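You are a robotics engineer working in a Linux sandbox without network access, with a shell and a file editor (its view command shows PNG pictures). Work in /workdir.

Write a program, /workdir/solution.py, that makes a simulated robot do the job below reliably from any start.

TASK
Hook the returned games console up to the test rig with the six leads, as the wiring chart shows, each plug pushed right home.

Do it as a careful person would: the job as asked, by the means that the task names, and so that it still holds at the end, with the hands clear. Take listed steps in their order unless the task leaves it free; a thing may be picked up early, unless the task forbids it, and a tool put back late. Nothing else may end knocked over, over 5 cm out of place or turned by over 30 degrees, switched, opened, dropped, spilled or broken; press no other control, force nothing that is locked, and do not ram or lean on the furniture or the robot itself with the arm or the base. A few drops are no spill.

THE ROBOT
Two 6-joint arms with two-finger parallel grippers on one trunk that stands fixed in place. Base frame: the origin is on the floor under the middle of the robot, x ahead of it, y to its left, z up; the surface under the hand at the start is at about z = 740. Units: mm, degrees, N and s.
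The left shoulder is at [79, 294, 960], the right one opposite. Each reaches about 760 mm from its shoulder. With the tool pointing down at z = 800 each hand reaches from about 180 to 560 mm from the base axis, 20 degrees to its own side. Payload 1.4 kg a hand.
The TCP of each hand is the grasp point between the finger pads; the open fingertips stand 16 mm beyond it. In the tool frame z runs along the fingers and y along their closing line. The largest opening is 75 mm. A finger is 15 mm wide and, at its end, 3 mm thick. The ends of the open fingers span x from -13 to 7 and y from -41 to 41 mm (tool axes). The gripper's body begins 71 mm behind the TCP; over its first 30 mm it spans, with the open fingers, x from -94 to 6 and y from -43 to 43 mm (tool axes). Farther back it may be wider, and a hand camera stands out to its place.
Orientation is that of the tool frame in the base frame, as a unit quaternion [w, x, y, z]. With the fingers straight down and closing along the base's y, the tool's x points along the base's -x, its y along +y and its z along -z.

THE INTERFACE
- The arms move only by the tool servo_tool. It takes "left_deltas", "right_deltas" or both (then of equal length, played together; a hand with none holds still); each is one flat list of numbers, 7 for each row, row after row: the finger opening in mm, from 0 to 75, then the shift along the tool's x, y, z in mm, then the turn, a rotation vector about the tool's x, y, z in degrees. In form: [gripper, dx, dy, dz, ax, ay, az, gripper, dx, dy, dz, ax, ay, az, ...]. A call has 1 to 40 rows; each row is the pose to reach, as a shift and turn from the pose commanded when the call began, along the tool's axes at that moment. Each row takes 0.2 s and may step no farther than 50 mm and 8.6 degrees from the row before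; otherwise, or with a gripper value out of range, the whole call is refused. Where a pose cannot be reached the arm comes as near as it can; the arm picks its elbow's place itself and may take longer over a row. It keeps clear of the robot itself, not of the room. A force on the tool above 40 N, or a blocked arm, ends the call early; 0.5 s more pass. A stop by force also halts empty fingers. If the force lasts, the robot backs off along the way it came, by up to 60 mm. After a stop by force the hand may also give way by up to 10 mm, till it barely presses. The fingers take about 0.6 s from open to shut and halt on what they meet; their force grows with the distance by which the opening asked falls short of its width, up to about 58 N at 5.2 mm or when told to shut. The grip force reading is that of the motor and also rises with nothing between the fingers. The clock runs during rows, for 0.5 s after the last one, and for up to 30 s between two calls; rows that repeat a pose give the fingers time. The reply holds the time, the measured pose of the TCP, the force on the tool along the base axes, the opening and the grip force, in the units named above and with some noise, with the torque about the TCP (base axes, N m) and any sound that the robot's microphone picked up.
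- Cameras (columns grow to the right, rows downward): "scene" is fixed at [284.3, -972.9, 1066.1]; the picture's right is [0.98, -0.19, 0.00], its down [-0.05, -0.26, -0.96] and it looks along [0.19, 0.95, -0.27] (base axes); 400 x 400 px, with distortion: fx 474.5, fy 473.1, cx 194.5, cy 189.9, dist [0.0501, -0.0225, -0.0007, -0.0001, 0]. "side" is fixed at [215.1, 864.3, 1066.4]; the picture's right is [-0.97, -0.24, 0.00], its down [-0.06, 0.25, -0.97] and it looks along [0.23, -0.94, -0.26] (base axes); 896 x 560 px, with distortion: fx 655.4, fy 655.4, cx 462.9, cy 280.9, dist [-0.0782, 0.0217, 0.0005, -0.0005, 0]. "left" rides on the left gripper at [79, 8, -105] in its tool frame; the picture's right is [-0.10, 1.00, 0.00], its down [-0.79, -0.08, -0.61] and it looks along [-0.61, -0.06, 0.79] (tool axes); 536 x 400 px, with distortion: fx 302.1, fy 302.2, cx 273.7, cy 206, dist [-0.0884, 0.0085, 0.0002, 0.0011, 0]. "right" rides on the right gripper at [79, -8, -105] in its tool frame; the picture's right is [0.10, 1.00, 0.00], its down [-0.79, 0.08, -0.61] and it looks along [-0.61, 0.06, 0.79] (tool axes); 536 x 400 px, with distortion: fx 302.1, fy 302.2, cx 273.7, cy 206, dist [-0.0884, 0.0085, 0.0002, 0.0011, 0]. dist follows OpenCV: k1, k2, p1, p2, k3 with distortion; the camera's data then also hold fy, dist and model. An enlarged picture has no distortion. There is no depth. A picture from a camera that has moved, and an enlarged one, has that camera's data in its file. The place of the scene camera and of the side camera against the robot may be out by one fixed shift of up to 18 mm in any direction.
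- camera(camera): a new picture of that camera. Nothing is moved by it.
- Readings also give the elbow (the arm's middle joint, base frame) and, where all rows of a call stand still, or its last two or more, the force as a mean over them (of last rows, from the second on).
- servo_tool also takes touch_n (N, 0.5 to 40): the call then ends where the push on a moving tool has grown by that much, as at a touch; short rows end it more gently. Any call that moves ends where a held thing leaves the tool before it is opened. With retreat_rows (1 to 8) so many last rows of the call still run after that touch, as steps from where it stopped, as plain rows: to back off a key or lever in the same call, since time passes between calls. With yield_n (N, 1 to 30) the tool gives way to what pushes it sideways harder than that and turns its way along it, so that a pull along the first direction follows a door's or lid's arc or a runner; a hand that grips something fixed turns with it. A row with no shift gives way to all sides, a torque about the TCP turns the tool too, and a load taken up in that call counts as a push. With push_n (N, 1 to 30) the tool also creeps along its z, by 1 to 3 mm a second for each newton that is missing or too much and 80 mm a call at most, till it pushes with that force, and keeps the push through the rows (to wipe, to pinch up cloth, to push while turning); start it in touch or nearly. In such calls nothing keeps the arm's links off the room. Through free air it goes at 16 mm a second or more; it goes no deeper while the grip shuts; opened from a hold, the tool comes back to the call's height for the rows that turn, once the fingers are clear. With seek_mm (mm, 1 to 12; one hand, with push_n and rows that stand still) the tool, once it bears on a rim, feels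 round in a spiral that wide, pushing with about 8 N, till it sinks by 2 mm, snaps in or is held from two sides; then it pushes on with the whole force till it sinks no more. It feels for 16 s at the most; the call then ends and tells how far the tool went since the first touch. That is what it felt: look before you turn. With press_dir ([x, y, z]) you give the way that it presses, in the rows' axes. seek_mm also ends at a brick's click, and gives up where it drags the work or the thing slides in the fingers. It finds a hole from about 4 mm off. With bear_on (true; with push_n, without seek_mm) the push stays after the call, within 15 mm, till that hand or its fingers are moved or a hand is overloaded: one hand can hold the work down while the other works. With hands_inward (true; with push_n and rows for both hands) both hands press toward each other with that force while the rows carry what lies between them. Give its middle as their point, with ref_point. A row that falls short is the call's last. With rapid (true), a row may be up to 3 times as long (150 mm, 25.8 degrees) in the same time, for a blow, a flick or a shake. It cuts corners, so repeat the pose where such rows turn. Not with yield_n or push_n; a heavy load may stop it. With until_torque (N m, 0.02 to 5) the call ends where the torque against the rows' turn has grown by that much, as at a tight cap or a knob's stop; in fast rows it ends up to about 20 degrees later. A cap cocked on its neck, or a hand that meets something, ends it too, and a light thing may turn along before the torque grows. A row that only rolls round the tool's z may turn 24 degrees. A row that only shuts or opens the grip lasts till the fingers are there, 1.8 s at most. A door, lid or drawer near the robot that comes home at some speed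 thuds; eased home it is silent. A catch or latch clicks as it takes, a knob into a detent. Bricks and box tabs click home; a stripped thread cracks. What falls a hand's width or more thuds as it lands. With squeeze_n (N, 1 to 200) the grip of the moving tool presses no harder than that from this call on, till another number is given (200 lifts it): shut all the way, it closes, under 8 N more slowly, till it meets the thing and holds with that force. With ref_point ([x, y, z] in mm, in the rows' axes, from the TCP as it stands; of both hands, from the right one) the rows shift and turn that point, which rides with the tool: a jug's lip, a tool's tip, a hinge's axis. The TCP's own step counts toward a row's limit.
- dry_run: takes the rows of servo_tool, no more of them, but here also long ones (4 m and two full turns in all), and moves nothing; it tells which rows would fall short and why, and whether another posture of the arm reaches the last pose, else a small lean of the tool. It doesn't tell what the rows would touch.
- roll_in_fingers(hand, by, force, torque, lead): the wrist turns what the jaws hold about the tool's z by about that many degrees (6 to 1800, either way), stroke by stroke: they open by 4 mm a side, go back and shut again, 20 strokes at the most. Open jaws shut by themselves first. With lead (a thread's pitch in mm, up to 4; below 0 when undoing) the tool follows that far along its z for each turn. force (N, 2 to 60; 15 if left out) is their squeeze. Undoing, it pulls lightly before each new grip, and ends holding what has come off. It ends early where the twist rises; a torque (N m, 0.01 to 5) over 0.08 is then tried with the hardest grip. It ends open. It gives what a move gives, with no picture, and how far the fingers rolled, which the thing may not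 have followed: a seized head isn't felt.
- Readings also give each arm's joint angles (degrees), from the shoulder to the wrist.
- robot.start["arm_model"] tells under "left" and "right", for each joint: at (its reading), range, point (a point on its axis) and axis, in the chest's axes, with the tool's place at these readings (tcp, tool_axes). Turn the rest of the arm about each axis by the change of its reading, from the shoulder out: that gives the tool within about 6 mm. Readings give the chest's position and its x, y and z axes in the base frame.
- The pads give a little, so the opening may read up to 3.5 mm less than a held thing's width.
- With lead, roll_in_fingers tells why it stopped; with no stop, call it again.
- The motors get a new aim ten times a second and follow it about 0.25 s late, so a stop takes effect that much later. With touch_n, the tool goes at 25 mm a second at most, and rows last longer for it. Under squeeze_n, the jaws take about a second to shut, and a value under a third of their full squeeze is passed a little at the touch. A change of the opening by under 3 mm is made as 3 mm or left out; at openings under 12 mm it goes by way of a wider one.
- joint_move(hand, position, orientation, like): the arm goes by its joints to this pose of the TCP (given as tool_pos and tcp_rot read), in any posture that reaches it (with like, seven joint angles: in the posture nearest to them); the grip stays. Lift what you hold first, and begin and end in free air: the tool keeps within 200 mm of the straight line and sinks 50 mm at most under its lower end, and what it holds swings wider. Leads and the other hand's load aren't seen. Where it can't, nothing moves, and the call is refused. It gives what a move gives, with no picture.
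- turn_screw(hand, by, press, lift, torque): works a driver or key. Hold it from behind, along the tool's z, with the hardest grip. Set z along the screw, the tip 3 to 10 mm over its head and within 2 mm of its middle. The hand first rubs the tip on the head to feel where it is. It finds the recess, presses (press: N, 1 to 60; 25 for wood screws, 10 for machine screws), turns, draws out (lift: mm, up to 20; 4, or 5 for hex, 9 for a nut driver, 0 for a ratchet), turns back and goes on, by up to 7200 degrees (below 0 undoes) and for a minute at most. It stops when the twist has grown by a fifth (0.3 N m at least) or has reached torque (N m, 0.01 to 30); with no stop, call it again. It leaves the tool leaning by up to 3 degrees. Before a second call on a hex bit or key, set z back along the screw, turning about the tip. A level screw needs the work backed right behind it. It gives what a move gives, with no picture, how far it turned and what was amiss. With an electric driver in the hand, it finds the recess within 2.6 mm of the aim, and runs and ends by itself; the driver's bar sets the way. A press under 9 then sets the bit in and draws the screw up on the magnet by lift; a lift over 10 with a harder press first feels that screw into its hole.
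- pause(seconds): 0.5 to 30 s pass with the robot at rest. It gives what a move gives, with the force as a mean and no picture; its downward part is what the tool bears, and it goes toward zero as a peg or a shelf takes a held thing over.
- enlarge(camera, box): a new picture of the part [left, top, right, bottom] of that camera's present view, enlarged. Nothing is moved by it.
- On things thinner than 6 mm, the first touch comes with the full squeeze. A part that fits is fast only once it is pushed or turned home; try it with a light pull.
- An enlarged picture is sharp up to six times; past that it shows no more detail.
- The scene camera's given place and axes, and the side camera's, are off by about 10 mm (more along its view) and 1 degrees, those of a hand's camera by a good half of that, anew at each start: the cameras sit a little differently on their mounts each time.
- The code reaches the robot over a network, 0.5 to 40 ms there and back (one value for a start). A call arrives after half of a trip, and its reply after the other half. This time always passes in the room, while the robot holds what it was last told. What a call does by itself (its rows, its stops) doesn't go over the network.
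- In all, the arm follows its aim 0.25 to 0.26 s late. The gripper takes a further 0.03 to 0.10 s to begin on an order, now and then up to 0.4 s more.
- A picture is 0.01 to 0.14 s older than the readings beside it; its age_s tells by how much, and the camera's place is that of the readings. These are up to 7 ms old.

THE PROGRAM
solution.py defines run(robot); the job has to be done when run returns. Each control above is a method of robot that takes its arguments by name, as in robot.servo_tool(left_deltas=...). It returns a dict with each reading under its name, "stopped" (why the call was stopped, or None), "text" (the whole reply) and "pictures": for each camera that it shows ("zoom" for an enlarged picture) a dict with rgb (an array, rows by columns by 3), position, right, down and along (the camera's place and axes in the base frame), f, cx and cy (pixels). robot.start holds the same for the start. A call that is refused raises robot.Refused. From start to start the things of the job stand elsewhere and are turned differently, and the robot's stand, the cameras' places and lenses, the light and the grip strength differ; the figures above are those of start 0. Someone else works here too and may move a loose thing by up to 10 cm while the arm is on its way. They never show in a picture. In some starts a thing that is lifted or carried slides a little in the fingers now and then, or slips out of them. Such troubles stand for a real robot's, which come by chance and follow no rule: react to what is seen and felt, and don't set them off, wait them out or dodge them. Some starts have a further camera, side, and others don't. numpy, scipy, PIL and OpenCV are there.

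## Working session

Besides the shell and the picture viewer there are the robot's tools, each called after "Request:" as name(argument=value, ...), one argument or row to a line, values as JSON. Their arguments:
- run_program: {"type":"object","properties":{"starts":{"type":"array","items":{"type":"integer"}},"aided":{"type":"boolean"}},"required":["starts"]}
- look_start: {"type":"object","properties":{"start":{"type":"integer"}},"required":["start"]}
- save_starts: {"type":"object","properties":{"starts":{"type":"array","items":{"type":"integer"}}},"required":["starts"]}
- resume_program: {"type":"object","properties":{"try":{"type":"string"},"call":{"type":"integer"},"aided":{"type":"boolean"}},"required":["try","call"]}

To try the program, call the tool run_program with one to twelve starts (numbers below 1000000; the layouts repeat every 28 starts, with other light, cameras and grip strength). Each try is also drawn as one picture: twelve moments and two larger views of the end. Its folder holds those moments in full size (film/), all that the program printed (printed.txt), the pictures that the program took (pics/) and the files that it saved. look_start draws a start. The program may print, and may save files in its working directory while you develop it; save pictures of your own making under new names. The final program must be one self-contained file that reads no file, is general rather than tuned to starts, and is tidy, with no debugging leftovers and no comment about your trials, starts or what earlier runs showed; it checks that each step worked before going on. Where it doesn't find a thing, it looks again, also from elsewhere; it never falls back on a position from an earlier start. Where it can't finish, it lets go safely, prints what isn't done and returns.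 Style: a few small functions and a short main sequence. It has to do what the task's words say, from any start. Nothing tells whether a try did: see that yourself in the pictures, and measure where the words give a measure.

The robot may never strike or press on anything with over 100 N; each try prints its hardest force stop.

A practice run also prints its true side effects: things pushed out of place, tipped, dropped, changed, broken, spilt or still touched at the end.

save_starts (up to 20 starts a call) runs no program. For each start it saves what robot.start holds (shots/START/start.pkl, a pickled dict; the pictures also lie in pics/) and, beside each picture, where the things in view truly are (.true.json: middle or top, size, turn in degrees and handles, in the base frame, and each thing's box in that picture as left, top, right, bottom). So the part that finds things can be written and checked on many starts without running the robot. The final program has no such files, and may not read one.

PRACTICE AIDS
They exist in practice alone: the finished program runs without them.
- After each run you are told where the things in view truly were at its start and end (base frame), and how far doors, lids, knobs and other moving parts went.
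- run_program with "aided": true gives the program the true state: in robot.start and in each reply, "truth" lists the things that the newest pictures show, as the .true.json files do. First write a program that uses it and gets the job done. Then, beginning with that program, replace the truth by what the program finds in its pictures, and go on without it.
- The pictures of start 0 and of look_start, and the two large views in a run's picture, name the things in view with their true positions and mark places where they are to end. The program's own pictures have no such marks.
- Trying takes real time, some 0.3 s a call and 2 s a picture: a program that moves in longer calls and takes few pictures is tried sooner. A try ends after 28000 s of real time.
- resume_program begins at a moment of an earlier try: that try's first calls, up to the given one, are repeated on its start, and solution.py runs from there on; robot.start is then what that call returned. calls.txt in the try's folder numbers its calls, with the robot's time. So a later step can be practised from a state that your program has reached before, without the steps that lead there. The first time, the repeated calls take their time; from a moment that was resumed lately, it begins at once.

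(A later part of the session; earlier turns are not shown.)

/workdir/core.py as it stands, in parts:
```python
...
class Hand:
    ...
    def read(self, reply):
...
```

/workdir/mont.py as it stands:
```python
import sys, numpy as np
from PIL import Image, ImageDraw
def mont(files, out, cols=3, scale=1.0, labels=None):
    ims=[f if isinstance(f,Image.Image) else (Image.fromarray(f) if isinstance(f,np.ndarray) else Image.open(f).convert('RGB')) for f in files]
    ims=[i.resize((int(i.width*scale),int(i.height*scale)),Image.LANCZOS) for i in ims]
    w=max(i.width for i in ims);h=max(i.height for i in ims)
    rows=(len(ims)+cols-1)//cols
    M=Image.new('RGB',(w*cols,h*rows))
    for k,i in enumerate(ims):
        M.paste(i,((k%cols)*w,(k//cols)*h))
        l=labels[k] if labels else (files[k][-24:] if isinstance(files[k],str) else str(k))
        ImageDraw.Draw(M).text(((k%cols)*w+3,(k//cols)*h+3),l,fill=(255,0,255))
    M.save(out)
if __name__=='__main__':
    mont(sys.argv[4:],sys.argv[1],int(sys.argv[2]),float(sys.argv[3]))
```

```bash
cd /workdir && cat src/h_dock.py src/z_main.py
```

```text
# ---------------------------------------------------------------- plugging in

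FAR, NEAR, STEADY = (24, (12, 12, 8, 1.5, 1.5, 3)), (8, (4, 4, 4, 0.7, 0.7, 0.7)), (4, (1.5, 1.5, 1.5, 0.3, 0.3, 0.3))
ASKEW = 24, (20, 20, 15, 4, 4, 5)
SLID = (5, 0.2, 1.5, 2.5, 4, 0.3), steps(range(-13, 14), pitches=range(-15, 16, 3))
TURNED = (1, 0.2, 0.7, 1.5, 3, 0.3), steps(pitches=range(-12, 13, 2))
MAYBE_IN, SURELY_IN, WELL_IN = 0.4, 1.6, 4  # depths of a tip in its hole; at the last the plug stays there by itself
PRESSED = {"console": (16, (8, 3, 2, 0.4, 0.6, 2)), "rig": (12, (4, 3, 2, 0.4, 0.6, 0.6))}


class Dock:
    """A socket and the hand that serves it.  Places are those of the held plug's tip in the socket's frame.

    The motors read the tool's turn wrongly by some degrees.  The face's seen turn tells by how much, so turns are
    reckoned from it, while shifts go along the base's axes, to which the boxes stand square.
    """

    def __init__(self, hand, socket):
        self.hand, self.socket, self.lead = hand, socket, socket.lead
        self.held, self.rest, self.home, self.tilt, self.roll = None, None, False, TILT, 0

    @property
    def origin(self):
        return self.hand.faces[self.socket.face] + (0, self.socket.y, 0)

    @property
    def turn(self):
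        return self.hand.turns[self.socket.face]

    def plan(self):
        """Lean the hand as much as the arm needs to reach the socket: sideways for a round tip, else forward."""
        for k in range(3):
            self.tilt, self.roll = (TILT, -13 * k * self.hand.sign) if len(self.lead.hole) == 1 else (TILT + 5 * k, 0)
            self.held = np.linalg.inv(hold_on(self.lead, tilt=self.tilt))
            if self.hand.can_reach(self.tool_for((self.lead.tip + 25, 0, 0))):
                break
        say('  plan', self.socket.label, self.tilt, self.roll)  # DEV

    def tip(self):
        return self.held @ pose((self.lead.tip, 0, -self.lead.glow))

    def tool_for(self, place, angles=(0, 0, 0)):
        square = pose(place, np.add(angles, (self.roll, 0, 0))) @ np.linalg.inv(self.tip())
        tool = self.turn @ square
        tool[:3, 3] = self.origin + square[:3, 3]
        return tool

    def where(self):
        square = self.turn.T @ self.hand.tool
        square[:3, 3] = self.hand.tool[:3, 3] - self.origin
        return (square @ self.tip())[:3, 3]

    def frame(self, view):
        """Where the socket appears in a view."""
        return pose(view.tool[:3, 3]) @ self.turn @ pose(self.origin - view.tool[:3, 3])

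    def see(self, reach, spread, least=4, view=None):
        """Look at the face again.  Tells whether enough of its marks were seen."""
        if view is None:
            view = self.hand.look()
            view.hide(apply(view.tool @ self.held, body_corners(self.lead, 0.5)))
        seen, count = fit_socket(view, self.socket, self.frame(view), spread, reach)
        say('  face', offset(self.frame(view), seen), count)  # DEV
        if count >= least:
            note_face(self.hand, view, self.socket, seen)
        return count >= least

    def line_up(self, place, within, tries):
        self.hand.line_up(self.tool_for(place), (18, 0, 0), within, tries)

    def aim(self, place, force=0.0, angles=(0, 0, 0)):
        return self.hand.aim_for(self.tool_for(place, angles), (force, 0, 0), self.tip()[:3, 3])

    def see_held(self, *searches):
        """Find how the plug sits between the pads, by the first of these searches that fits well."""
        hand, held, least = self.hand, self.held, 0.4
        check(grips(hand, self.lead), "the plug has slipped")
        view = hand.look(apply(hand.tool @ held, (-10, 0, 0)), 30)
        for search in searches:
            plug, share = fit_plug(view, self.lead, view.tool @ held, *search, hand.bench, held=True)
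            say('  held', offset(view.tool @ held, plug), share, 'w', hand.opening - self.lead.body[1])  # DEV
            if share > least:
                self.held, least = np.linalg.solve(view.tool, plug), share + 0.15
            if share > 0.6:
                break

    def back_off(self):
        self.hand.send(self.aim((-12, *self.where()[1:])), speed=120)


def inspect(dock):
    """Look at the socket with the open hand.  Gives the depth to which a plug's tip is in it, or None if it's empty."""
    hand, lead, face = dock.hand, dock.lead, dock.socket.face
    for x, y in ((-65, 0), (-85, -30), (-85, 30)):
        view = look_from(hand, dock.origin + (x, y, 68), TILT)
        if dock.see(24, (15, 15, 12, 2, 2, 3), 12, view) or dock.see(12, (5, 5, 5, 1, 1, 1.5), 6, view):
            view = hand.look(dock.origin - (12, 0, 0), 55)
            dock.see(*STEADY, view=view)
            hole = match_mark(view, dock.frame(view), dock.socket, marks(dock.socket)[0], 4, 0.3)
            if hole and hole[2] > 0.92:
                say('  INSPECT', dock.socket.label, dock.home, 'empty', hole[2])  # DEV
                return None
            home = dock.frame(view) @ pose(turn=(dock.roll, 0, 0))
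            plug, share = fit_plug(view, lead, home, (8, 1.2, 1, 2 + abs(dock.roll), 0.8, 2),
                                   steps(range(2 - lead.tip, 2), range(-2, 3), range(-2, 3)), hand.bench)
            say('  INSPECT', dock.socket.label, dock.home, offset(home, plug), share, 'hole', hole and round(float(hole[2]), 2))  # DEV
            if share > 0.63:
                return lead.tip + offset(home, plug)[0]
        elif y == 0 and not dock.home:
            find_face(hand, face, hand.faces[face])
    say('  INSPECT', dock.socket.label, dock.home, 'UNKNOWN')  # DEV
    return lead.tip if dock.home else None


def approach(dock):
    """Bring the lifted plug before its socket, turning it only when well off the boxes."""
    hand, ahead = dock.hand, dock.tool_for((-60, 0, 50))
    hand.send(pose((min(0, ahead[0, 3] - hand.aim[0, 3]), 0, 0)) @ hand.aim, ahead)
    dock.line_up((-35, 0, 28), 3, 4)
    dock.see_held(SLID)
    check(dock.see(*FAR, least=7) or dock.see(*NEAR, least=6) or dock.see(*ASKEW, least=8), "the socket isn't to be seen")
    dock.line_up((-16, 0, 16), 2, 2)
    dock.see(*NEAR)


def come_to(dock, place, within):
    """Line the tip up at a place as the camera sees it."""
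    for _ in range(4):
        dock.line_up(place, within, 4)
        if not dock.see(*STEADY):
            dock.see(*NEAR)
        say('  at', dock.where(), truth_near(dock))  # DEV
        if np.linalg.norm((dock.where() - place)[1:]) < 1.3 * within:
            break


def feel_face(dock):
    """Touch the face over the socket, to learn how far along the camera's line of sight the tip is."""
    come_to(dock, (-10, 0, 8), 1)
    dock.hand.send(dock.aim((2, 0, 8)), dock.aim((3.5, 0, 8), 3), speed=15, wait=1)
    dock.see(*NEAR)
    say('  TOUCH', dock.lead.name, dock.where(), truth_near(dock))  # DEV
    sight = apply(np.linalg.inv(dock.held), dock.hand.mount[:3, 3]) * (1, 0, 1)
    dock.held = dock.held @ pose(-dock.where()[0] * sight / sight[0])
    dock.see_held(TURNED, SLID)
    dock.back_off()


def is_in(dock, depth):
    return dock.where()[0] > depth and np.linalg.norm(dock.where()[1:]) < 3.4


def enter(dock, y, z):
    """Set the tip to the hole with this offset and press lightly."""
    come_to(dock, (-6, y, z), 0.5)
    stroke = [dock.aim((x, y, z)) for x in np.linspace(-6, 0.5, 5)]
    dock.hand.send(*stroke[1:], *(dock.aim((0.5 + force / 5, y, z), force) for force in range(1, 11)), wait=1,
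                   may_stop=True)
    dock.see(*PRESSED[dock.socket.face])
    dock.see_held(TURNED, SLID)
    say('  PECK', (y, z), dock.where(), truth_near(dock))  # DEV


def shove(dock, force, rock):
    """Push for a second while rocking the plug about its tip."""
    place = dock.where() + (3, 0, 0)
    aims = [dock.aim(place, max(5, share * force), swing * rock)
            for share, swing in ((0.55, 1), (1, 1), (1, 0.3), (1, -0.6), (1, -1), (0.55, -0.5), (0, 0))]
    dock.hand.send(*aims, speed=740, may_stop=True)


def push_home(dock):
    """Push ever harder till the plug snaps in, or has come out of the hole."""
    hand = dock.hand
    for force in (15, 21, 27, 33, 39):
        depth = MAYBE_IN if force == 15 else SURELY_IN
        for rock in (2 + force / 25) * np.eye(3):
            shove(dock, force, rock)
            if hand.stopped:
                dock.see(*PRESSED[dock.socket.face])
            say('  shove', force, rock.argmax(), dock.where(), hand.snapped, truth_near(dock))  # DEV
            if hand.snapped or not is_in(dock, depth):
                break
        dock.see(*PRESSED[dock.socket.face])
        say('  PUSH', force, dock.where(), hand.snapped, truth_near(dock))  # DEV
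        if hand.snapped or not is_in(dock, SURELY_IN):
            break
        dock.see_held(TURNED, SLID)


def plug_in(dock):
    """Bring the held plug to its socket and push it till it snaps home or stands well in."""
    hand, pushes = dock.hand, 0
    approach(dock)
    for y, z in ((0, 0), (0, 0), (0, 1.4), (0, -1.2), (1.2, 0), (-1.2, 0)):
        if y == z == 0:
            feel_face(dock)
        enter(dock, y, z)
        if is_in(dock, MAYBE_IN) and not hand.snapped:
            push_home(dock)
            pushes += 1
        if hand.snapped or pushes == 3 or is_in(dock, WELL_IN):
            break
        dock.back_off()


def push_again(dock, depth):
    """Grip a plug that stands part way in its socket afresh, and push it home."""
    hand, lead = dock.hand, dock.lead
    dock.plan()
    hand.grip = lead.body[1] + 16
    dock.line_up((depth - 10, 0, 35), 2, 2)
    dock.see(*NEAR)
    come_to(dock, (depth, 0, 0), 0.8)
    hand.send(hand.aim, grip=0, wait=3)
    check(grips(hand, lead), "the plug isn't squarely between the fingers")
    push_home(dock)


def serve(dock, work, *arguments):
    """Work on a plug and note whether it snapped home.  One that won't stay in its socket is laid back on the bench."""
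    hand = dock.hand
    hand.snapped = False
    with suppress(Setback):
        work(dock, *arguments)
    if hand.snapped:
        shove(dock, 18, np.zeros(3))  # a plug may snap in a little short of its stop
    hand.relax()
    dock.home = hand.snapped
    say('  DONE', dock.home, dock.where())  # DEV
    if not dock.home and not is_in(dock, WELL_IN) and hand.grip == 0 and hand.opening > 3:
        put_back(hand, dock.rest)


def truth_near(dock):  # DEV
    found = plugs_true(dock.hand.robot.last, dock.lead.name)  # DEV
    return [np.r_[c, (y + 180) % 360 - 180, t or 0] for c, y, t in found if np.linalg.norm(c - dock.hand.tool[:3, 3]) < 60]  # DEV


# ---------------------------------------------------------------- the job

Job = namedtuple("Job", "hand lead docks taken")  # taken: points on the bench that the other leads take up


def ports(job):
    return [dock.origin for dock in job.docks if dock.home]


def inner_first(hand, ends):
    return sorted(ends, key=lambda plug: plug[1, 3] * hand.sign)


def first_end_first(job, ends):
    """A lead's ends in their order: the console's first, unless that leaves much slack or the other out of reach."""
    inner, outer = inner_first(job.hand, ends)
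    spans = [np.linalg.norm(dock.origin - (70, 0, 0) - other[:3, 3]) for dock, other in zip(job.docks, (outer, inner))]
    dragged = outer @ pose((min(0, job.lead.cable - spans[0]), 0, 0))
    handy = job.hand.strain(dragged @ hold_on(job.lead)) < 8
    say('  ends', spans, job.hand.strain(dragged @ hold_on(job.lead)), job.hand.strain(outer @ hold_on(job.lead)))  # DEV
    return [inner, outer] if handy and spans[0] + 120 > spans[1] else [outer, inner]


def find_plug(job, attempt):
    """Go over one of the lead's loose plugs.  Gives its pose, and whether another cable runs along it."""
    plugs = loose_plugs(job.hand, survey(job.hand, (0, 20, -20)[attempt % 3]), job.lead, ports(job))
    if plugs and not ports(job):
        ends = first_end_first(job, both_ends(job.lead, plugs))
        plugs = ends + [plug for plug in plugs if not any(plug is end for end in ends)]
    for plug in [plug for plug in plugs if may_be_loose(job.hand, job.lead, plug, ports(job))][:4]:
        with suppress(Setback):
            say('  try', job.lead.name, plug[:2, 3], heading(plug))  # DEV
            return hover(job.hand, job.lead, plug, ports(job))
    raise Setback("no loose plug is to be seen")


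def freer_place(job, plug, pinch):
    """A pose near a plug's where it would lie handier for the arm and clearer of the boxes and the other cables.

    A rolled plug is to go well forward, to draw out the bends of its cable that keep it so.
    """
    def placed(shift, turn):
        return pose(spot + shift, (0, 0, turn)) @ pose(-spot) @ level(plug)

    def worth(move):
        (shift, turn), place, forward = move, placed(*move), move[0] @ plug[:3, 0]
        room = room_before_boxes(hand, apply(place, body_corners(lead, tip=lead.tip))).min()
        tug = sum(np.linalg.norm(spot + shift - port) - max(np.linalg.norm(spot - port), 0.9 * lead.cable)
                  for port in ports(job))
        return (min(clearance(job.taken, spot + shift), 32) + 2 * min(room, 28 + roll) - 3 * max(0, tug)
                - 2 * max(-5, hand.strain(place @ hold_on(lead))) - 2 * max(0, hand.strain(place @ pinch))
                - 0.15 * np.linalg.norm(shift) - 0.7 * abs(turn) + 0.25 * min(0, forward) + roll / 150 * forward)

    hand, lead, spot, roll = job.hand, job.lead, grip_spot(job.lead, plug), min(abs(marked_roll(plug)), 50)
    shifts = [far * pose(turn=(0, 0, way))[:3, 0] for far in (25, 40, 55, 75) for way in range(0, 360, 30)]
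    return placed(*max(itertools.product(shifts, (0, -35, 35)), key=worth))


def pull_clear(job, plug, attempt=0):
    """Draw a plug to a freer place by its cable and roll it flat on the way; one on edge either way round by turns."""
    hand, lead, plug = job.hand, job.lead, hover(job.hand, job.lead, plug, ports(job))[0]
    back = 12 if marked_roll(plug) else (12, 22, 32)[attempt % 3]
    if abs(roll_of(plug)) > 60 and attempt % 3 == 1:
        plug = plug @ pose(turn=(180, 0, 0))
    hold, room = plan_pinch(hand, lead, plug, back)
    check(hold is not None, "the plug is out of reach")
    place = freer_place(job, plug, hold)
    say('  PULL', lead.name, grip_spot(lead, plug)[:2], grip_spot(lead, place)[:2], int(heading(place) - heading(plug)), clearance(job.taken, grip_spot(lead, plug)), clearance(job.taken, grip_spot(lead, place)), hand.strain(plug @ hold_on(lead)), hand.strain(place @ hold_on(lead)))  # DEV
    close_on(hand, lead, plug, hold, room, 18, 20)
    goal = laid_flat(hand, hand.aim, plug, place)
    hand.send(pose((0, 0, 16)) @ hand.aim, pose((0, 0, 16)) @ goal, pose((0, 0, 4)) @ goal, speed=60)


def fill(job, attempt):
    """Take a loose plug to an empty socket; where that fails, leave it ready for another try."""
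    hand, (plug, covered) = job.hand, find_plug(job, attempt)
    dock = [dock for dock in job.docks if not dock.home][-1 if plug[1, 0] * hand.sign > 0 else 0]
    say('==', job.lead.name, dock.socket.label, plug[:2, 3], heading(plug))  # DEV
    if covered and attempt < 4:
        say('CROWDED covered')  # DEV
        job.taken.extend(lane([plug @ pose((x, 0, 0)) for x in (40, -100)]))
        return pull_clear(job, plug, attempt)
    dock.plan()
    try:
        dock.held = pick_up(hand, job.lead, plug, dock.tilt)
    except Crowded:
        say('CROWDED', sys.exc_info()[1])  # DEV
        let_go(hand)
        return pull_clear(job, plug, attempt)
    dock.rest = laid_flat(hand, pose((0, 0, -75)) @ hand.aim, plug, level(plug))
    serve(dock, plug_in)


def tend(job, attempt):
    """Look at a lead's two sockets and do the next thing that they need.  Tells whether both plugs were home."""
    for dock in job.docks:
        depth = inspect(dock)
        dock.home = dock.home and depth is not None
        if depth is not None and not dock.home and dock.rest is not None:
            say('== again', dock.socket.label, depth)  # DEV
            serve(dock, push_again, depth)
            return False
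    if all(dock.home for dock in job.docks):
        return True
    fill(job, attempt)
    return False


def connect(job, attempts):
    """Work on a lead till both of its plugs are seen home.  Tells whether they already were."""
    for attempt in attempts:
        with suppress(Setback):
            if tend(job, attempt):
                break
        let_go(job.hand)
    park(job.hand)
    return attempt == attempts[0]


def look_round(hands):
    """Learn how the cameras sit and find the boxes with each hand.  Gives each hand's views of the bench."""
    guess, views = np.array([535, -60, BENCH + SOCKET_HEIGHT]), {}
    for hand in hands.values():
        park(hand)
    for hand in hands.values():
        hand.find_fingertips([look_from(hand, (x, hand.sign * y, 880), -5) for x, y in ((355, 330), (380, 200), (368, 70))])
        check(find_face(hand, "rig", guess), "the rig isn't to be seen")
        guess = hand.faces["rig"]
        check(find_face(hand, "console", guess - (10, 0, 0)), "the console isn't to be seen")
        views[hand.side] = survey(hand)
        park(hand)
    return views


def bow(one, other):
    """Points that a lead takes up when it's plugged into these two docks: its cable's bow, and room by its plugs."""
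    half, turn = (one.origin - other.origin)[1] / 2, np.linspace(0, np.pi, 50)
    deep = np.sqrt(max(0, 2 * ((one.lead.cable + 6) / np.pi) ** 2 - half ** 2))
    cable = (one.origin + other.origin)[:2] / 2 + np.c_[-40 - deep * np.sin(turn), half * np.cos(turn)]
    return [*cable, *(dock.origin[:2] + (x, y) for dock in (one, other) for x in (-55, -35, -15) for y in (-14, 0, 14))]


def hooks(taken, docks, ends):
    """How many of a lead's ends would lie inside a bow and carry its cable along to a socket outside it."""
    def inside(point):
        return cv2.pointPolygonTest(cv2.convexHull(np.float32(taken)), point[:2].tolist(), False) > 0

    return sum(inside(grip_spot(dock.lead, plug)) and not inside(dock.origin - (30, 0, 0))
               for dock, plug in zip(docks, inner_first(docks[0].hand, ends)))


def hindrance(first, later, ends):
    """How much it hampers the work to plug in the first pair of docks before the later one."""
    def crowding(lead, taken, room):
        return sum(max(0, room - clearance(taken, grip_spot(lead, plug))) ** 2 for plug in ends[lead])

    lead, taken, cable = later[0].lead, bow(*first), lane(ends[later[0].lead])
    detours = [sum(np.linalg.norm(dock.origin[:2] - (40, 0) - point) for dock in later) - lead.cable
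               for point in taken if clearance(cable, point) < 7]
    inward = 0 < later[0].socket.y / first[0].socket.y < 1
    return (crowding(lead, taken, 40) + 8 * crowding(first[0].lead, cable, first[0].lead.body[1] / 2 + 16)
            + 0.1 * (max([40] + detours) - 40) ** 2 + 1500 * hooks(taken, later, ends[lead]) + 120 * inward)


def plan_jobs(docks, ends, under):
    """The leads in the order that takes the upper ones first and keeps each clearest of the other cables."""
    pairs = {lead: [dock for dock in docks if dock.lead is lead] for lead in LEADS}
    costs = {(a, b): hindrance(pairs[a], pairs[b], ends) + 1500 * ((a, b) in under)
             for a, b in itertools.permutations(LEADS, 2)}
    say('under', [(a.name, b.name) for a, b in under])  # DEV
    order = min(itertools.permutations(LEADS), key=lambda leads: sum(map(costs.get, itertools.combinations(leads, 2))))
    say('order', [lead.name for lead in order], [(a.name, b.name, int(costs[a, b])) for a, b in itertools.combinations(order, 2) if costs[a, b] > 150])  # DEV
    return [Job(pairs[lead][0].hand, lead, pairs[lead], [point for first in order[:k] for point in bow(*pairs[first])])
            for k, lead in enumerate(order)]


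def make_room(job, ends):
    """Draw this lead's plugs aside where an earlier lead's cable would come to lie over them."""
    covered = [plug for plug in ends[job.lead] if clearance(job.taken, grip_spot(job.lead, plug)) < 18]
    job.taken.extend(point for lead in LEADS if lead is not job.lead for point in lane(ends[lead]))
    for plug in covered:
        with suppress(Setback):
            say('== room', job.lead.name, plug[:2, 3])  # DEV
            pull_clear(job, plug)
        let_go(job.hand)
        park(job.hand)


def run(robot):
    hands = {side: Hand(robot, side) for side in ("left", "right")}
    docks = [Dock(hands[socket.lead.hand], socket) for socket in SOCKETS]
    with suppress(Setback):
        views = look_round(hands)
        ends = {lead: both_ends(lead, loose_plugs(hands[lead.hand], views[lead.hand], lead)) for lead in LEADS}
        jobs = plan_jobs(docks, ends, crossings(hands, views, ends))
        for job in jobs:
            make_room(job, ends)
        for first in range(0, 24, 6):
            untouched = [connect(job, range(first, first + 6)) for job in jobs]
            say('seated', sum(dock.home for dock in docks))  # DEV
            if all(untouched):
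                break
    for dock in docks:
        if not dock.home:
            print(f"Not done: the {dock.lead.name} plug isn't home in {dock.socket.label}.")
```

```bash
cd /workdir && ls tries 2>/dev/null | tail -3; cat lg.sh lv.sh; sh lv.sh 43 151 150 470 'line|face' 200 | head -150
```

```text
# lg.sh run start pattern
grep -E "$3" runs/$(printf %03d $1)_start$2/log.txt | sed -E 's/ [0-9]+s\]/]/; s/\[\[/T[/; s/\]\)\]/]/; s/, +/ /g; s/\.([] ])/\1/g; s/stopped in //; s/; the commanded.*//; s/ False//' | cut -c1-${4:-110}
# lv.sh run start from to [exclude] [width]
awk -F'[][ ]' -v a=$3 -v b=$4 '$2>=a && $2<=b' runs/$(printf %03d $1)_start$2/log.txt | grep -vE "${5:-line |face | at |shove}" | sed -E 's/ [0-9]+s\]/]/; s/\[\[/T[/; s/\]\)\]/]/; s/, +/ /g; s/\.([] ])/\1/g; s/stopped in //; s/; the commanded.*//' | cut -c1-${6:-105}
[152] plug [466.6 422.3 751.5] 66.03 -1 [5.2 0 0.9 -1.4 -1.6 1 ] 0.97
[152] tail 1.0 4 0.0
[152] hold -4 (0 0 25) 43.07
[154] plug [466.3 420.4 750.2] 65.61 -2 [-1.9 -0.5 -1.3 -1.1 0.1 -0.4] 0.98
[154] == red VIDEO IN [466.3 420.4] 65.61
[154] plan VIDEO IN 25 0
[154] hold -4 (0 0 25) 43.51
[158] plug [463.2 418.4 750.7] 65.71 -2 [-3.1 1.9 0.6 -0.2 -0.2 0.1] 0.99
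[159] down -7 -0.32 -0.59 room 43.51
[160] down 5 -0.84 -0.49 room 43.51
[161] width -0.9
[162] flat -2 1.0 0.39
[165] held [-0.4 0.1 -0.6 -1.3 -0 0 ] 0.92 w -0.9
[171] at [-10 -0.6 7.6] T[499 311 781 0 91]
[173] TOUCH red [-0.3 -0.8 6.2] T[508 311 781 0 90]
[174] held [-0.2 -0 -0 0 -0.3 -0 ] 0.99 w -0.9
[180] at [-5.2 -0.3 0.6] T[503 311 775 0 90]
[185] at [-5.6 -0.9 0.5] T[503 311 774 0 91]
[187] at [-4.7 0.3 0.4] T[504 312 774 0 91]
[190] held [0.2 0 0.1 0.2 -0.1 -0 ] 0.96 w -0.9
[190] PECK (0 0) [3.4 -0.1 -0.4] T[512 312 774 0 91]
[191] shove 15 0 [4.2 0.2 -1.4] False T[514 312 774 0 90]
[192] HEARD servo_tool snap
[192] shove 15 1 [7.5 0.3 -1.1] True T[517 312 774 0 91]
[193] PUSH 15 [8.9 0.3 -0.2] True T[517 312 774 0 91]
[195] DONE True [7.9 -0.2 -1.3]
[200] INSPECT VIDEO True [-1.8 0.3 1 1.2 0.1 -0.1] 0.98 hole None
[203] INSPECT VIDEO IN True [-0.4 0.2 0.1 2.1 1.1 0.5] 0.93 hole None
[207] INSPECT DC IN False empty 0.98
[210] INSPECT DC OUT False empty 0.98
[228] black [(1.62 494 -108 -95) (0.91 528 203 -85) (0.62 535 282 89) (0.52 518 140 119)]
[228] ends [(182.81131197761653) (532.7190544984389)] -15.05 -15.05
[228] try black [535.5 282.8] 90.0
[228] hold -4 (-12 0 25) -25.14
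[231] rolled 0.82 [0.9 -0.3 -0.7 -2.8 1.6 0.2] 0.82
[231] plug [515.1 350 749.2] 91.32 -2 [16.8 2 -1.9 -2.7 1.6 6.4] 0.82
[231] tail 1.0 4 0.02
[231] hold -4 (-12 0 25) -5.89
[233] rolled 0.83 [1.2 -0.2 -1 -4.3 0.8 0.9] 0.84
[233] plug [515 349 754.3] 89.15 -3 [-1.2 -0.2 5.1 -0.9 0.4 -2.1] 0.83
[233] == black DC OUT [515 349] 89.15
[233] CROWDED covered
[233] hold -4 (-12 0 25) -3.91
[237] plug [517.9 349.4 752.5] 91.07 -4 [0.5 -2.7 -2 -0.9 -3 1.7] 0.85
[237] tail 1.0 0 0.0
[237] hold -4 (-12 0 25) -8.45
[239] rolled 0.79 [0.1 0 -0.1 -3.8 -0.5 0.1] 0.8
[239] plug [515.8 352 752.2] 91.05 -4 [2.6 2 -0.2 0.4 0.3 0 ] 0.79
[239] hold 12 (-18 0 25) 4.05
[239] PULL black [516.3 326 ] [451.4 363.5] 0 1.61 35.9 -22.7 -28.85
[243] rolled 0.43 [-5.1 -1 1 -40.3 3.2 -4.2] 0.44
[243] plug [514.1 348.7 752.5] 90.12 -2 [-3.3 1.8 0.5 1.3 1.1 -0.9] 0.43
[243] FAILED connect no plug is seen there
[244] HEARD servo_tool pop
[247] INSPECT DC IN False empty 0.96
[250] INSPECT DC OUT False empty 0.98
[268] black [(2.7 489 -101 -100) (0.82 532 199 -95) (0.57 495 77 -90) (0.4 488 163 100)]
[268] ends [(188.7932008083387) (525.2891016510096)] -32.14 -32.14
[268] try black [540.6 286.6] 75.0
[268] hold -4 (-12 0 25) -20.89
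[271] rolled 0.45 [-4.1 -3.7 -1 45 -1.2 -0.6] 0.8
[271] plug [569.5 277.8 736.3] 93.8 44 [-1.1 -30.2 -14.9 44.7 6.6 18.2] 0.8
[271] tail 0.43 0 0.34
[271] FAILED find_plug that plug isn't a loose one
[271] try black [489.1 -101.8] -100.0
[271] hold -4 (12 0 25) 15.59
[274] plug [500.1 -114.4 753.9] -93.98 2 [-8.5 0.6 2.8 2.5 -2.4 -3.9] 0.95
[274] tail 1.0 4 0.0
[274] hold -4 (12 0 25) 9.64
[276] rolled 0.72 [1.5 0.2 -1.7 6.2 -0 0.1] 0.83
[276] plug [501.2 -113.7 751.2] -93.32 6 [-1 0.8 -2.7 3.7 2.4 0.5] 0.83
[276] == black DC IN [501.2 -113.7] -93.32
[276] plan DC IN 25 0
[276] hold -4 (12 0 25) 9.19
[278] rolled 0.82 [1 0.1 -0.5 5 -1.9 -0.1] 0.85
[278] plug [499.4 -108 754.8] -92.89 6 [-5.5 -1.6 3.8 -0.2 -0.7 0.5] 0.82
[279] down -7 0.2 2.16 room 9.19
[280] down 5 3.6 0.76 room 9.19
[281] width -0.9
[282] flat 6 1.0 12.12
[285] held [0.3 0 0.6 0.2 -3 0 ] 0.95 w -0.9
[290] at [-10.6 -0 8.3] T[498 123 784 0 90]
[292] TOUCH black [2.4 0.1 7.9] T[511 123 783 0 89]
[293] held [0.3 0.1 -0.4 0.2 0.5 0 ] 0.94 w -0.9
[296] at [-4.5 1.1 1.3] T[506 124 775 1 91]
[298] at [-4.7 0.2 -0 ] T[506 123 774 0 91]
[301] held [0.3 0 -0.2 -0.1 0.4 0 ] 0.88 w -0.9
[301] PECK (0 0) [5.2 -0.4 -0.4] T[515 123 774 0 91]
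[302] HEARD servo_tool snap
[302] shove 15 0 [8.8 -1.1 -1.6] True T[520 123 774 0 90]
[303] PUSH 15 [10 -0.1 -0.3] True T[520 123 774 0 90]
[305] DONE True [8.2 -2.4 -0.3]
[310] INSPECT DC IN True [1.1 -0.5 -1 -1.6 0.4 -0.4] 0.95 hole None
[313] INSPECT DC OUT False empty 0.98
[331] black [(1.27 381 142 -120) (1.17 452 235 -130) (0.75 450 97 -24) (0.74 523 51 89)]
[331] try black [381.5 142 ] -120.0
[331] hold -4 (0 0 25) 91.6
[334] rolled 0.31 [-1.2 -0.1 0.8 2.7 1.1 -0.8] 0.28
[334] plug [397.9 159.7 748.1] -113.85 0 [-11.3 4 -2.8 0.3 2.2 6.1] 0.31
[334] FAILED find_plug no plug is seen there
[334] try black [452.6 235.4] -130.0
[334] hold -4 (0 22 25) 18.63
[337] rolled 0.2 [3.2 5.3 -8.7 29.7 4.6 2 ] 0.37
[337] plug [463.7 245.2 747.6] -137.3 0 [-15.6 -3.3 -3.3 -0.2 2.4 -7.3] 0.2
[337] FAILED find_plug no plug is seen there
[337] try black [451 97.3] -25.0
[337] hold -4 (0 0 25) 78.56
[340] rolled 0.16 [1.4 1.7 4.8 -28.2 0.4 3.1] 0.31
[340] plug [451.5 106 751.5] -8.0 -2 [-16.9 5.8 0.7 -3 2 12.1] 0.16
[340] FAILED find_plug no plug is seen there
[340] try black [523.5 51.8] 90.0
[340] hold -4 (-12 -22 25) -9.03
[343] rolled 0.71 [-4.3 4.9 2.5 -40.7 0.4 -3.4] 0.75
[343] plug [544.3 21.2 738.4] 97.97 0 [-9.5 -10.4 -12.4 0.4 -5.6 -7 ] 0.71
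[343] tail 1.0 4 0.08
[343] hold 12 (-18 180 25) -27.12
[345] rolled 0.35 [-2.9 -6.3 -5.3 -36 0.1 2.7] 0.35
[345] plug [543.7 14.4 736.5] 97.22 1 [-6.8 1.6 -1.3 0.5 0.5 -0.8] 0.35
[345] FAILED find_plug no plug is seen there
[345] FAILED connect no loose plug is to be seen
[349] INSPECT DC IN True [0.8 -0.1 -0.7 0.4 0.4 0.3] 0.78 hole None
[352] INSPECT DC OUT False empty 0.98
[370] black [(1.56 447 238 -135) (0.99 445 95 -30) (0.77 378 146 -120) (0.55 535 285 85)]
[370] try black [447.3 238.5] -135.0
[370] hold -4 (0 22 25) 21.0
[373] rolled 0.22 [-4.5 2.3 -1.8 14.6 -0.2 1.5] 0.36
[373] plug [468.6 248.3 747.2] -134.73 0 [-14.3 -2.6 -3.9 -0.6 1.5 -4.7] 0.22
[373] FAILED find_plug no plug is seen there
[373] try black [445.6 95.5] -30.0
[373] hold -4 (0 0 25) 82.22
[376] rolled 0.31 [9.1 -1.7 -7.4 -31 3 3.2] 0.23
[376] plug [445.8 102.5 749.2] -17.66 0 [-14.9 4 -1.9 0.2 3 7.3] 0.31
[376] FAILED find_plug no plug is seen there
[376] try black [378.5 146.1] -120.0
[376] hold -4 (0 0 25) 94.55
[379] rolled 0.38 [-3.5 0.8 4.1 -0.3 -3.8 2.2] 0.48
[379] plug [390.1 167.9 751.8] -114.64 0 [-14.7 -6.9 0.6 -0.8 -2.3 5.3] 0.38
[379] FAILED find_plug no plug is seen there
[379] try black [535.6 285.4] 85.0
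[379] hold -4 (-12 0 25) -20.67
[382] rolled 0.65 [1.6 -1.3 -1.6 -5.9 -0.7 0.7] 0.66
[382] plug [559 313.7 743.8] 92.51 -2 [25.2 -19.9 -7.3 -2.6 0.6 -2.5] 0.65
[382] tail 0.96 2 0.11
[382] FAILED find_plug that plug isn't a loose one
[382] FAILED connect no loose plug is to be seen
[385] INSPECT DC IN True [1 -0.6 -0.9 -2.2 0.3 -0.4] 0.93 hole None
[388] INSPECT DC OUT False empty 0.98
[406] black [(1.64 437 245 -135) (1.27 447 94 -30) (0.82 485 270 25) (0.68 383 134 145)]
[406] try black [437.2 245.9] -135.0
[406] hold -4 (0 22 25) 31.0
```

```bash
cd /workdir && ls runs/043_start151 | head; cat pv.py | head -40; grep -E "INSPECT VIDEO|HEARD" runs/043_start151/log.txt | cut -c1-140; ls runs/043_start151/pics | sed -n 1,400p | tr '\n' ' ' | cut -c1-3000
```

```text
calls.txt
film
film.png
log.txt
pics
printed.txt
rec_000.pkl
rec_001.pkl
rec_002.pkl
rec_003.pkl
"""pv.py cols scale run.start:calls : raw pictures from the record"""
import numpy as np, cv2
exec(open('harness.py').read().split('class EndOfRecord')[0])
import sys
from mont import mont
ims=[];lab=[]
for a in sys.argv[3:]:
    run,calls=a.split(':'); r,s=run.split('.'); rec=load_rec(f'runs/{int(r):03d}_start{s}')
    for n in eval(calls+','):
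        while not (isinstance(rec[n][3],dict) and rec[n][1] in('camera','enlarge')): n-=1
        p=list(_unpack(rec[n][3])['pictures'].values())[0]; im=(255*(p['rgb']/255)**.8).astype(np.uint8)
        ims.append(cv2.resize(im,(536,400),interpolation=cv2.INTER_AREA)[::-1,::-1].copy()); lab.append(f'{run}:{n}')
mont(ims,'tmp/a.png',int(sys.argv[1]),float(sys.argv[2]),lab)
[65 68s] INSPECT VIDEO False empty 0.97
[68 71s] INSPECT VIDEO IN False empty 0.97
[120 140s] HEARD servo_tool snap
[128 147s] INSPECT VIDEO True [-0.2 0.1 0.2 1.2 1. 0.5] 0.97 hole None
[131 150s] INSPECT VIDEO IN False empty 0.96
[192 239s] HEARD servo_tool snap
[200 247s] INSPECT VIDEO True [-1.8 0.3 1. 1.2 0.1 -0.1] 0.98 hole None
[203 250s] INSPECT VIDEO IN True [-0.4 0.2 0.1 2.1 1.1 0.5] 0.93 hole None
[244 306s] HEARD servo_tool pop
[302 386s] HEARD servo_tool snap
[518 679s] HEARD servo_tool snap
[586 766s] HEARD servo_tool snap
[667 879s] HEARD servo_tool snap
[740 978s] HEARD servo_tool snap
[817 1078s] HEARD servo_tool snap
[880 1161s] HEARD servo_tool snap
[953 1262s] HEARD servo_tool snap
[1013 1335s] HEARD servo_tool snap
[1028 1352s] INSPECT VIDEO True [-2.5 0.2 1.6 0.8 -0.5 -0.4] 1.0 hole None
[1031 1355s] INSPECT VIDEO IN True [-8.6 0.5 -1.7 0.1 -0.3 -1.7] 0.75 hole None
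[1289 1687s] INSPECT VIDEO True [-2.4 0.1 1.5 0.7 -0.5 -0.5] 1.0 hole None
[1292 1690s] INSPECT VIDEO IN True [-4.1 0.3 -1.1 -0.1 -0.4 -2.1] 0.59 hole None
[1295 1692s] INSPECT VIDEO IN True [-4.6 0.2 -1. 0.9 -0.4 -0.3] 0.62 hole None
[1298 1694s] INSPECT VIDEO IN True [-9.2 0.9 -1.5 -1.5 0.1 -4.6] 0.72 hole None
[1547 1992s] INSPECT VIDEO True [-2.4 0.2 1.4 0.6 -0.5 -0.5] 1.0 hole None
[1550 1994s] INSPECT VIDEO IN True [-4. 0.5 -1.1 -0.3 -0.4 -1.7] 0.6 hole None
[1553 1997s] INSPECT VIDEO IN True [-4.3 0. -1.3 1.2 -0.4 -0.7] 0.65 hole None
000_left.json 000_left.png 000_right.json 000_right.png 000_scene.json 000_scene.png 000_side.json 000_side.png 007_left.json 007_left.png 009_left.json 009_left.png 011_left.json 011_left.png 013_left.json 013_left.png 016_left.json 016_left.png 018_left.json 018_left.png 020_left.json 020_left.png 023_left.json 023_left.png 025_left.json 025_left.png 027_left.json 027_left.png 029_left.json 029_left.png 031_left.json 031_left.png 034_left.json 034_left.png 036_left.json 036_left.png 040_right.json 040_right.png 042_right.json 042_right.png 044_right.json 044_right.png 046_right.json 046_right.png 049_right.json 049_right.png 051_right.json 051_right.png 053_right.json 053_right.png 056_right.json 056_right.png 058_right.json 058_right.png 060_right.json 060_right.png 062_right.json 062_right.png 064_right.json 064_right.png 067_right.json 067_right.png 069_right.json 069_right.png 073_left.json 073_left.png 074_zoom.json 074_zoom.png 076_left.json 076_left.png 077_zoom.json 077_zoom.png 080_left.json 080_left.png 082_left.json 082_left.png 084_left.json 084_left.png 086_left.json 086_left.png 089_left.json 089_left.png 091_left.json 091_left.png 093_left.json 093_left.png 095_left.json 095_left.png 098_left.json 098_left.png 1004_right.json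 1004_right.png 1008_right.json 1008_right.png 100_left.json 100_left.png 1010_right.json 1010_right.png 1011_zoom.json 1011_zoom.png 1013_right.json 1013_right.png 1019_right.json 1019_right.png 101_zoom.json 101_zoom.png 1020_zoom.json 1020_zoom.png 1022_right.json 1022_right.png 1023_zoom.json 1023_zoom.png 1025_right.json 1025_right.png 1027_right.json 1027_right.png 1029_right.json 1029_right.png 1031_right.json 1031_right.png 1033_right.json 1033_right.png 1035_right.json 1035_right.png 1037_right.json 1037_right.png 1039_right.json 1039_right.png 1041_right.json 1041_right.png 1043_right.json 1043_right.png 1044_zoom.json 1044_zoom.png 1046_zoom.json 1046_zoom.png 104_zoom.json 104_zoom.png 1050_zoom.json 1050_zoom.png 1058_zoom.json 1058_zoom.png 1059_right.json 1059_right.png 1061_right.json 1061_right.png 1063_right.json 1063_right.png 1065_right.json 1065_right.png 1066_zoom.json 1066_zoom.png 1069_right.json 1069_right.png 1071_right.json 1071_right.png 1072_zoom.json 1072_zoom.png 1074_right.json 1074_right.png 1080_right.json 1080_right.png 1081_zoom.json 1081_zoom.png 1083_right.json 1083_right.png 1084_zoom.json 1084_zoom.png 1087_left.json 1087_left.png 1088_zoom.json 1088_zoom.png 108_zoom.json 108_zoom.png 1090_left.json 1090_left.png 1091_zoom.json 1091_zoom.png 1094_left.json 1094_left.png 1095_zoom.json 1095_zoom.png 1097_left.json 1097_left.png 1098_zoom.json 1098_zoom.png 1100_left.json 1100_left.png 1102_left.json 1102_left.png 1104_left.json 1104_left.png 1106_left.json 1106_left.png 1108_left.json 1108_left.png 1110_left.json 1110_left.png 1112_left.json 1112_left.png 1115_left.json 1115_left.png 1117_left.json 1117_left.png 1119_left.json 1119_left.png 1120_zoom.json 1120_zoom.png 
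```

```bash
cd /workdir && python3 pv.py 3 1.0 43.151:230,233,239,243,1030,1031,1102,1109,1292
```

```text
(no output)
```

View /workdir/tmp/a.png

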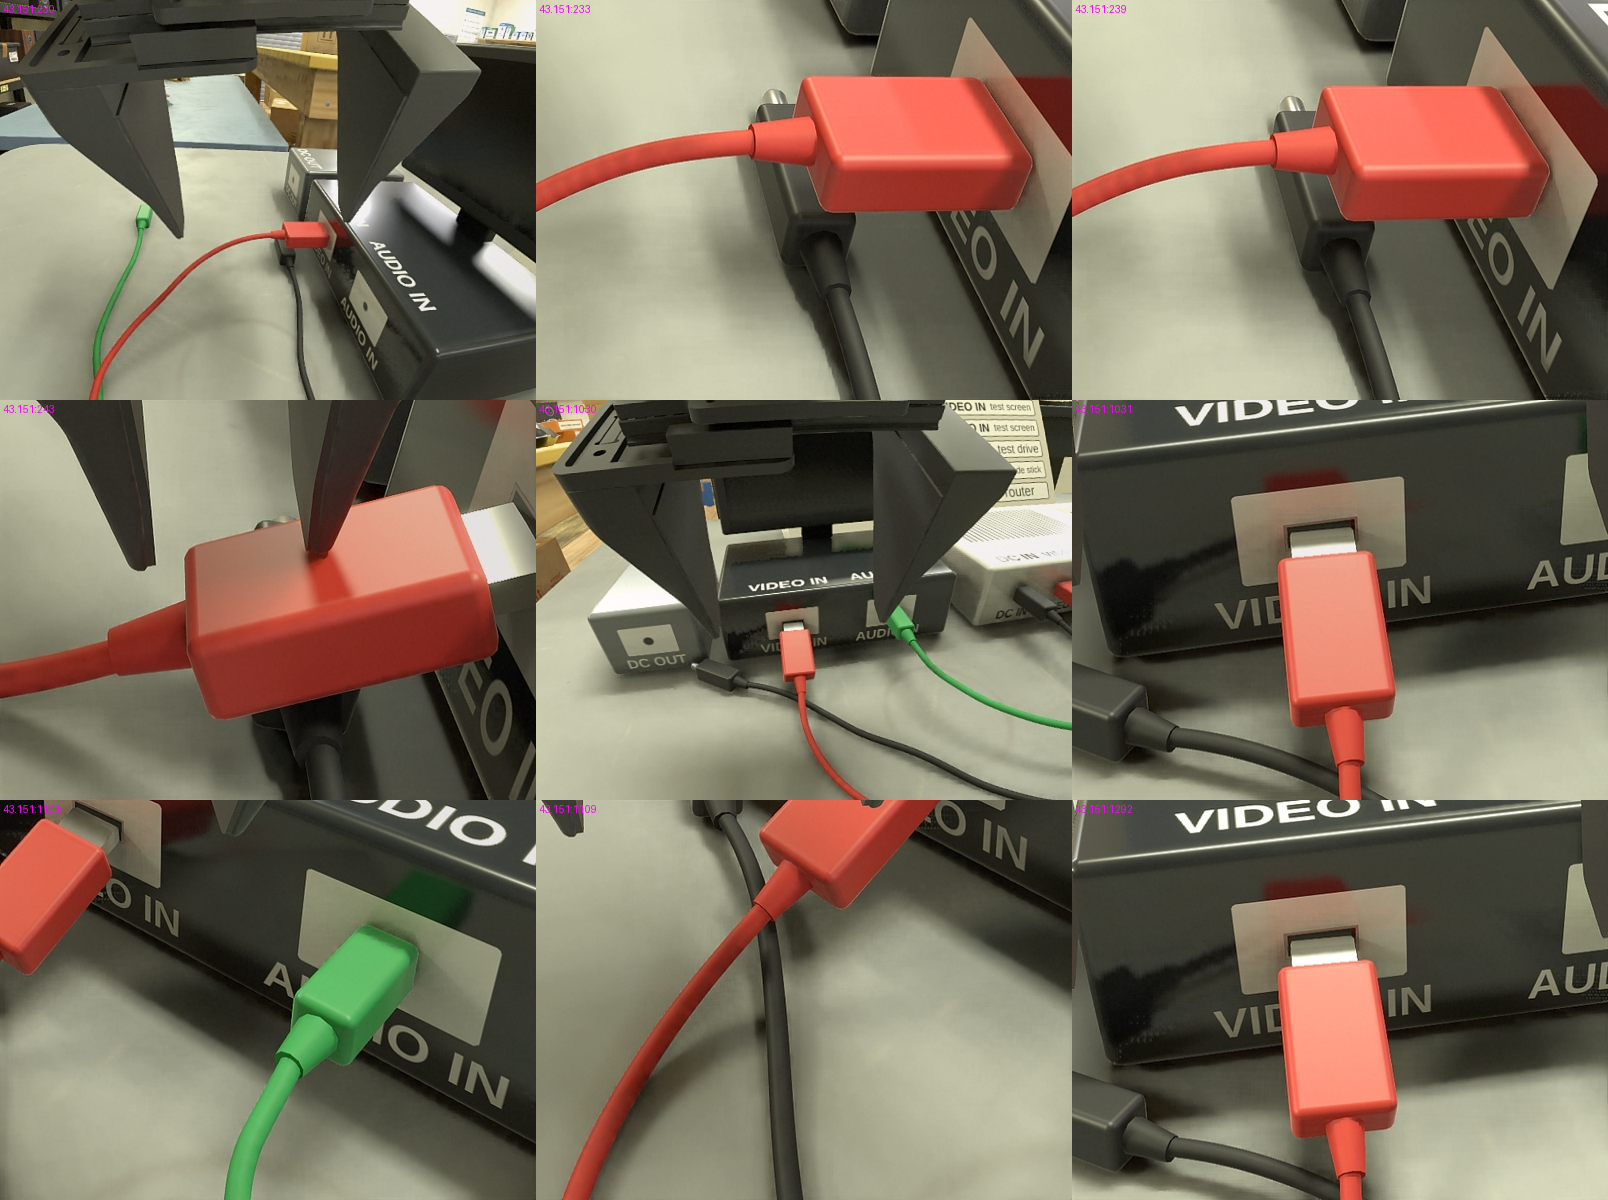

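```bash
cd /workdir && sh lv.sh 43 151 0 92 'line|face|held' 260; python3 - <<'E'
exec(open('harness.py').read().split('class EndOfRecord')[0])
E
cat t97.py; grep -n "black" runs/043_start151/printed.txt | head -5
```

```text
[10] camera roll 0.35 [-1.7 0.6 -0.6]
[39] camera roll -0.18 [5.6 -4.1 0.5]
[62] black [(1.87 489 -106 -95) (0.86 529 202 -90) (0.46 551 465 70) (0.41 494 284 -100)]
[62] red [(3.7 486 73 -90) (2.66 487 534 85) (1.0 468 226 -105) (0.89 478 428 80)]
[62] green [(4.22 383 45 -85) (4.03 375 409 89) (2.74 367 218 -95) (1.42 366 274 105)]
[62] white [(2.08 336 -356 -85) (1.93 507 -58 -95) (1.7 331 4 89) (1.07 508 -130 -95)]
[62] blue [(4.7 333 -442 -105) (4.69 460 -10 75) (1.11 394 -168 -125) (0.76 396 -224 -90)]
[62] yellow [(5.53 461 -488 -80) (4.83 405 -46 89) (0.34 426 -275 -80)]
[62] under []
[62] order ['red' 'black' 'green' 'yellow' 'blue' 'white'] [('red' 'black' 170)]
[65] INSPECT VIDEO False empty 0.97
[68] INSPECT VIDEO IN False empty 0.97
[86] red [(3.71 487 74 -85) (2.67 486 532 85) (0.84 461 240 -105) (0.56 488 411 85)]
[86] ends [(465.95095616226547) (241.05259731225541)] -41.49 -51.17
[86] try red [487.1 74.4] -85.0
[86] hold -4 (0 0 25) 11.38
[89] plug [493.2 70.6 750.8] -87.25 1 [-2.2 0.8 -0.1 1.7 -0.2 -2.2] 0.98
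[89] tail 1.0 4 0.0
[89] hold -4 (0 0 25) 2.87
[91] plug [491.5 70.7 749.7] -87.11 1 [-0.2 -1.7 -1 0.2 -0.4 0.1] 0.99
[91] == red VIDEO [491.5 70.7] -87.11
[91] plan VIDEO 25 0
[91] hold -4 (0 0 25) 4.71
import sys
from gb import *; from rv import *
for a in sys.argv[1:]:
    d,name,y=a.split(':'); last=None; out=[]
    for e in H['load_rec']('runs/'+d):
        if not isinstance(e[3],dict) or e[1] not in('camera','enlarge'): continue
        t=e[3].get('truth'); t=t['things'] if isinstance(t,dict) else t or []
        for x in t:
            if x['name']==name+' plug' and abs(x['centre'][1]-float(y))<8 and x['centre'][0]>500:
                k=(*x['centre'],x.get('yaw',0)+90,x.get('tilt'))
                if k!=last: out.append(f'{e[0]}:'+','.join(f'{v:.0f}' for v in k)); last=k
    print(a,' '.join(out[-14:]))
5:Not done: the black plug isn't home in DC OUT.Traceback (most recent call last):
  File "<stdin>", line 1, in <module>
  File "<string>", line 5, in <module>
NameError: name 'np' is not defined
```

```bash
cd /workdir && python3 pv.py 3 1.0 43.151:15,17,19,21,23,25,27,29,31
```

```text
(no output)
```

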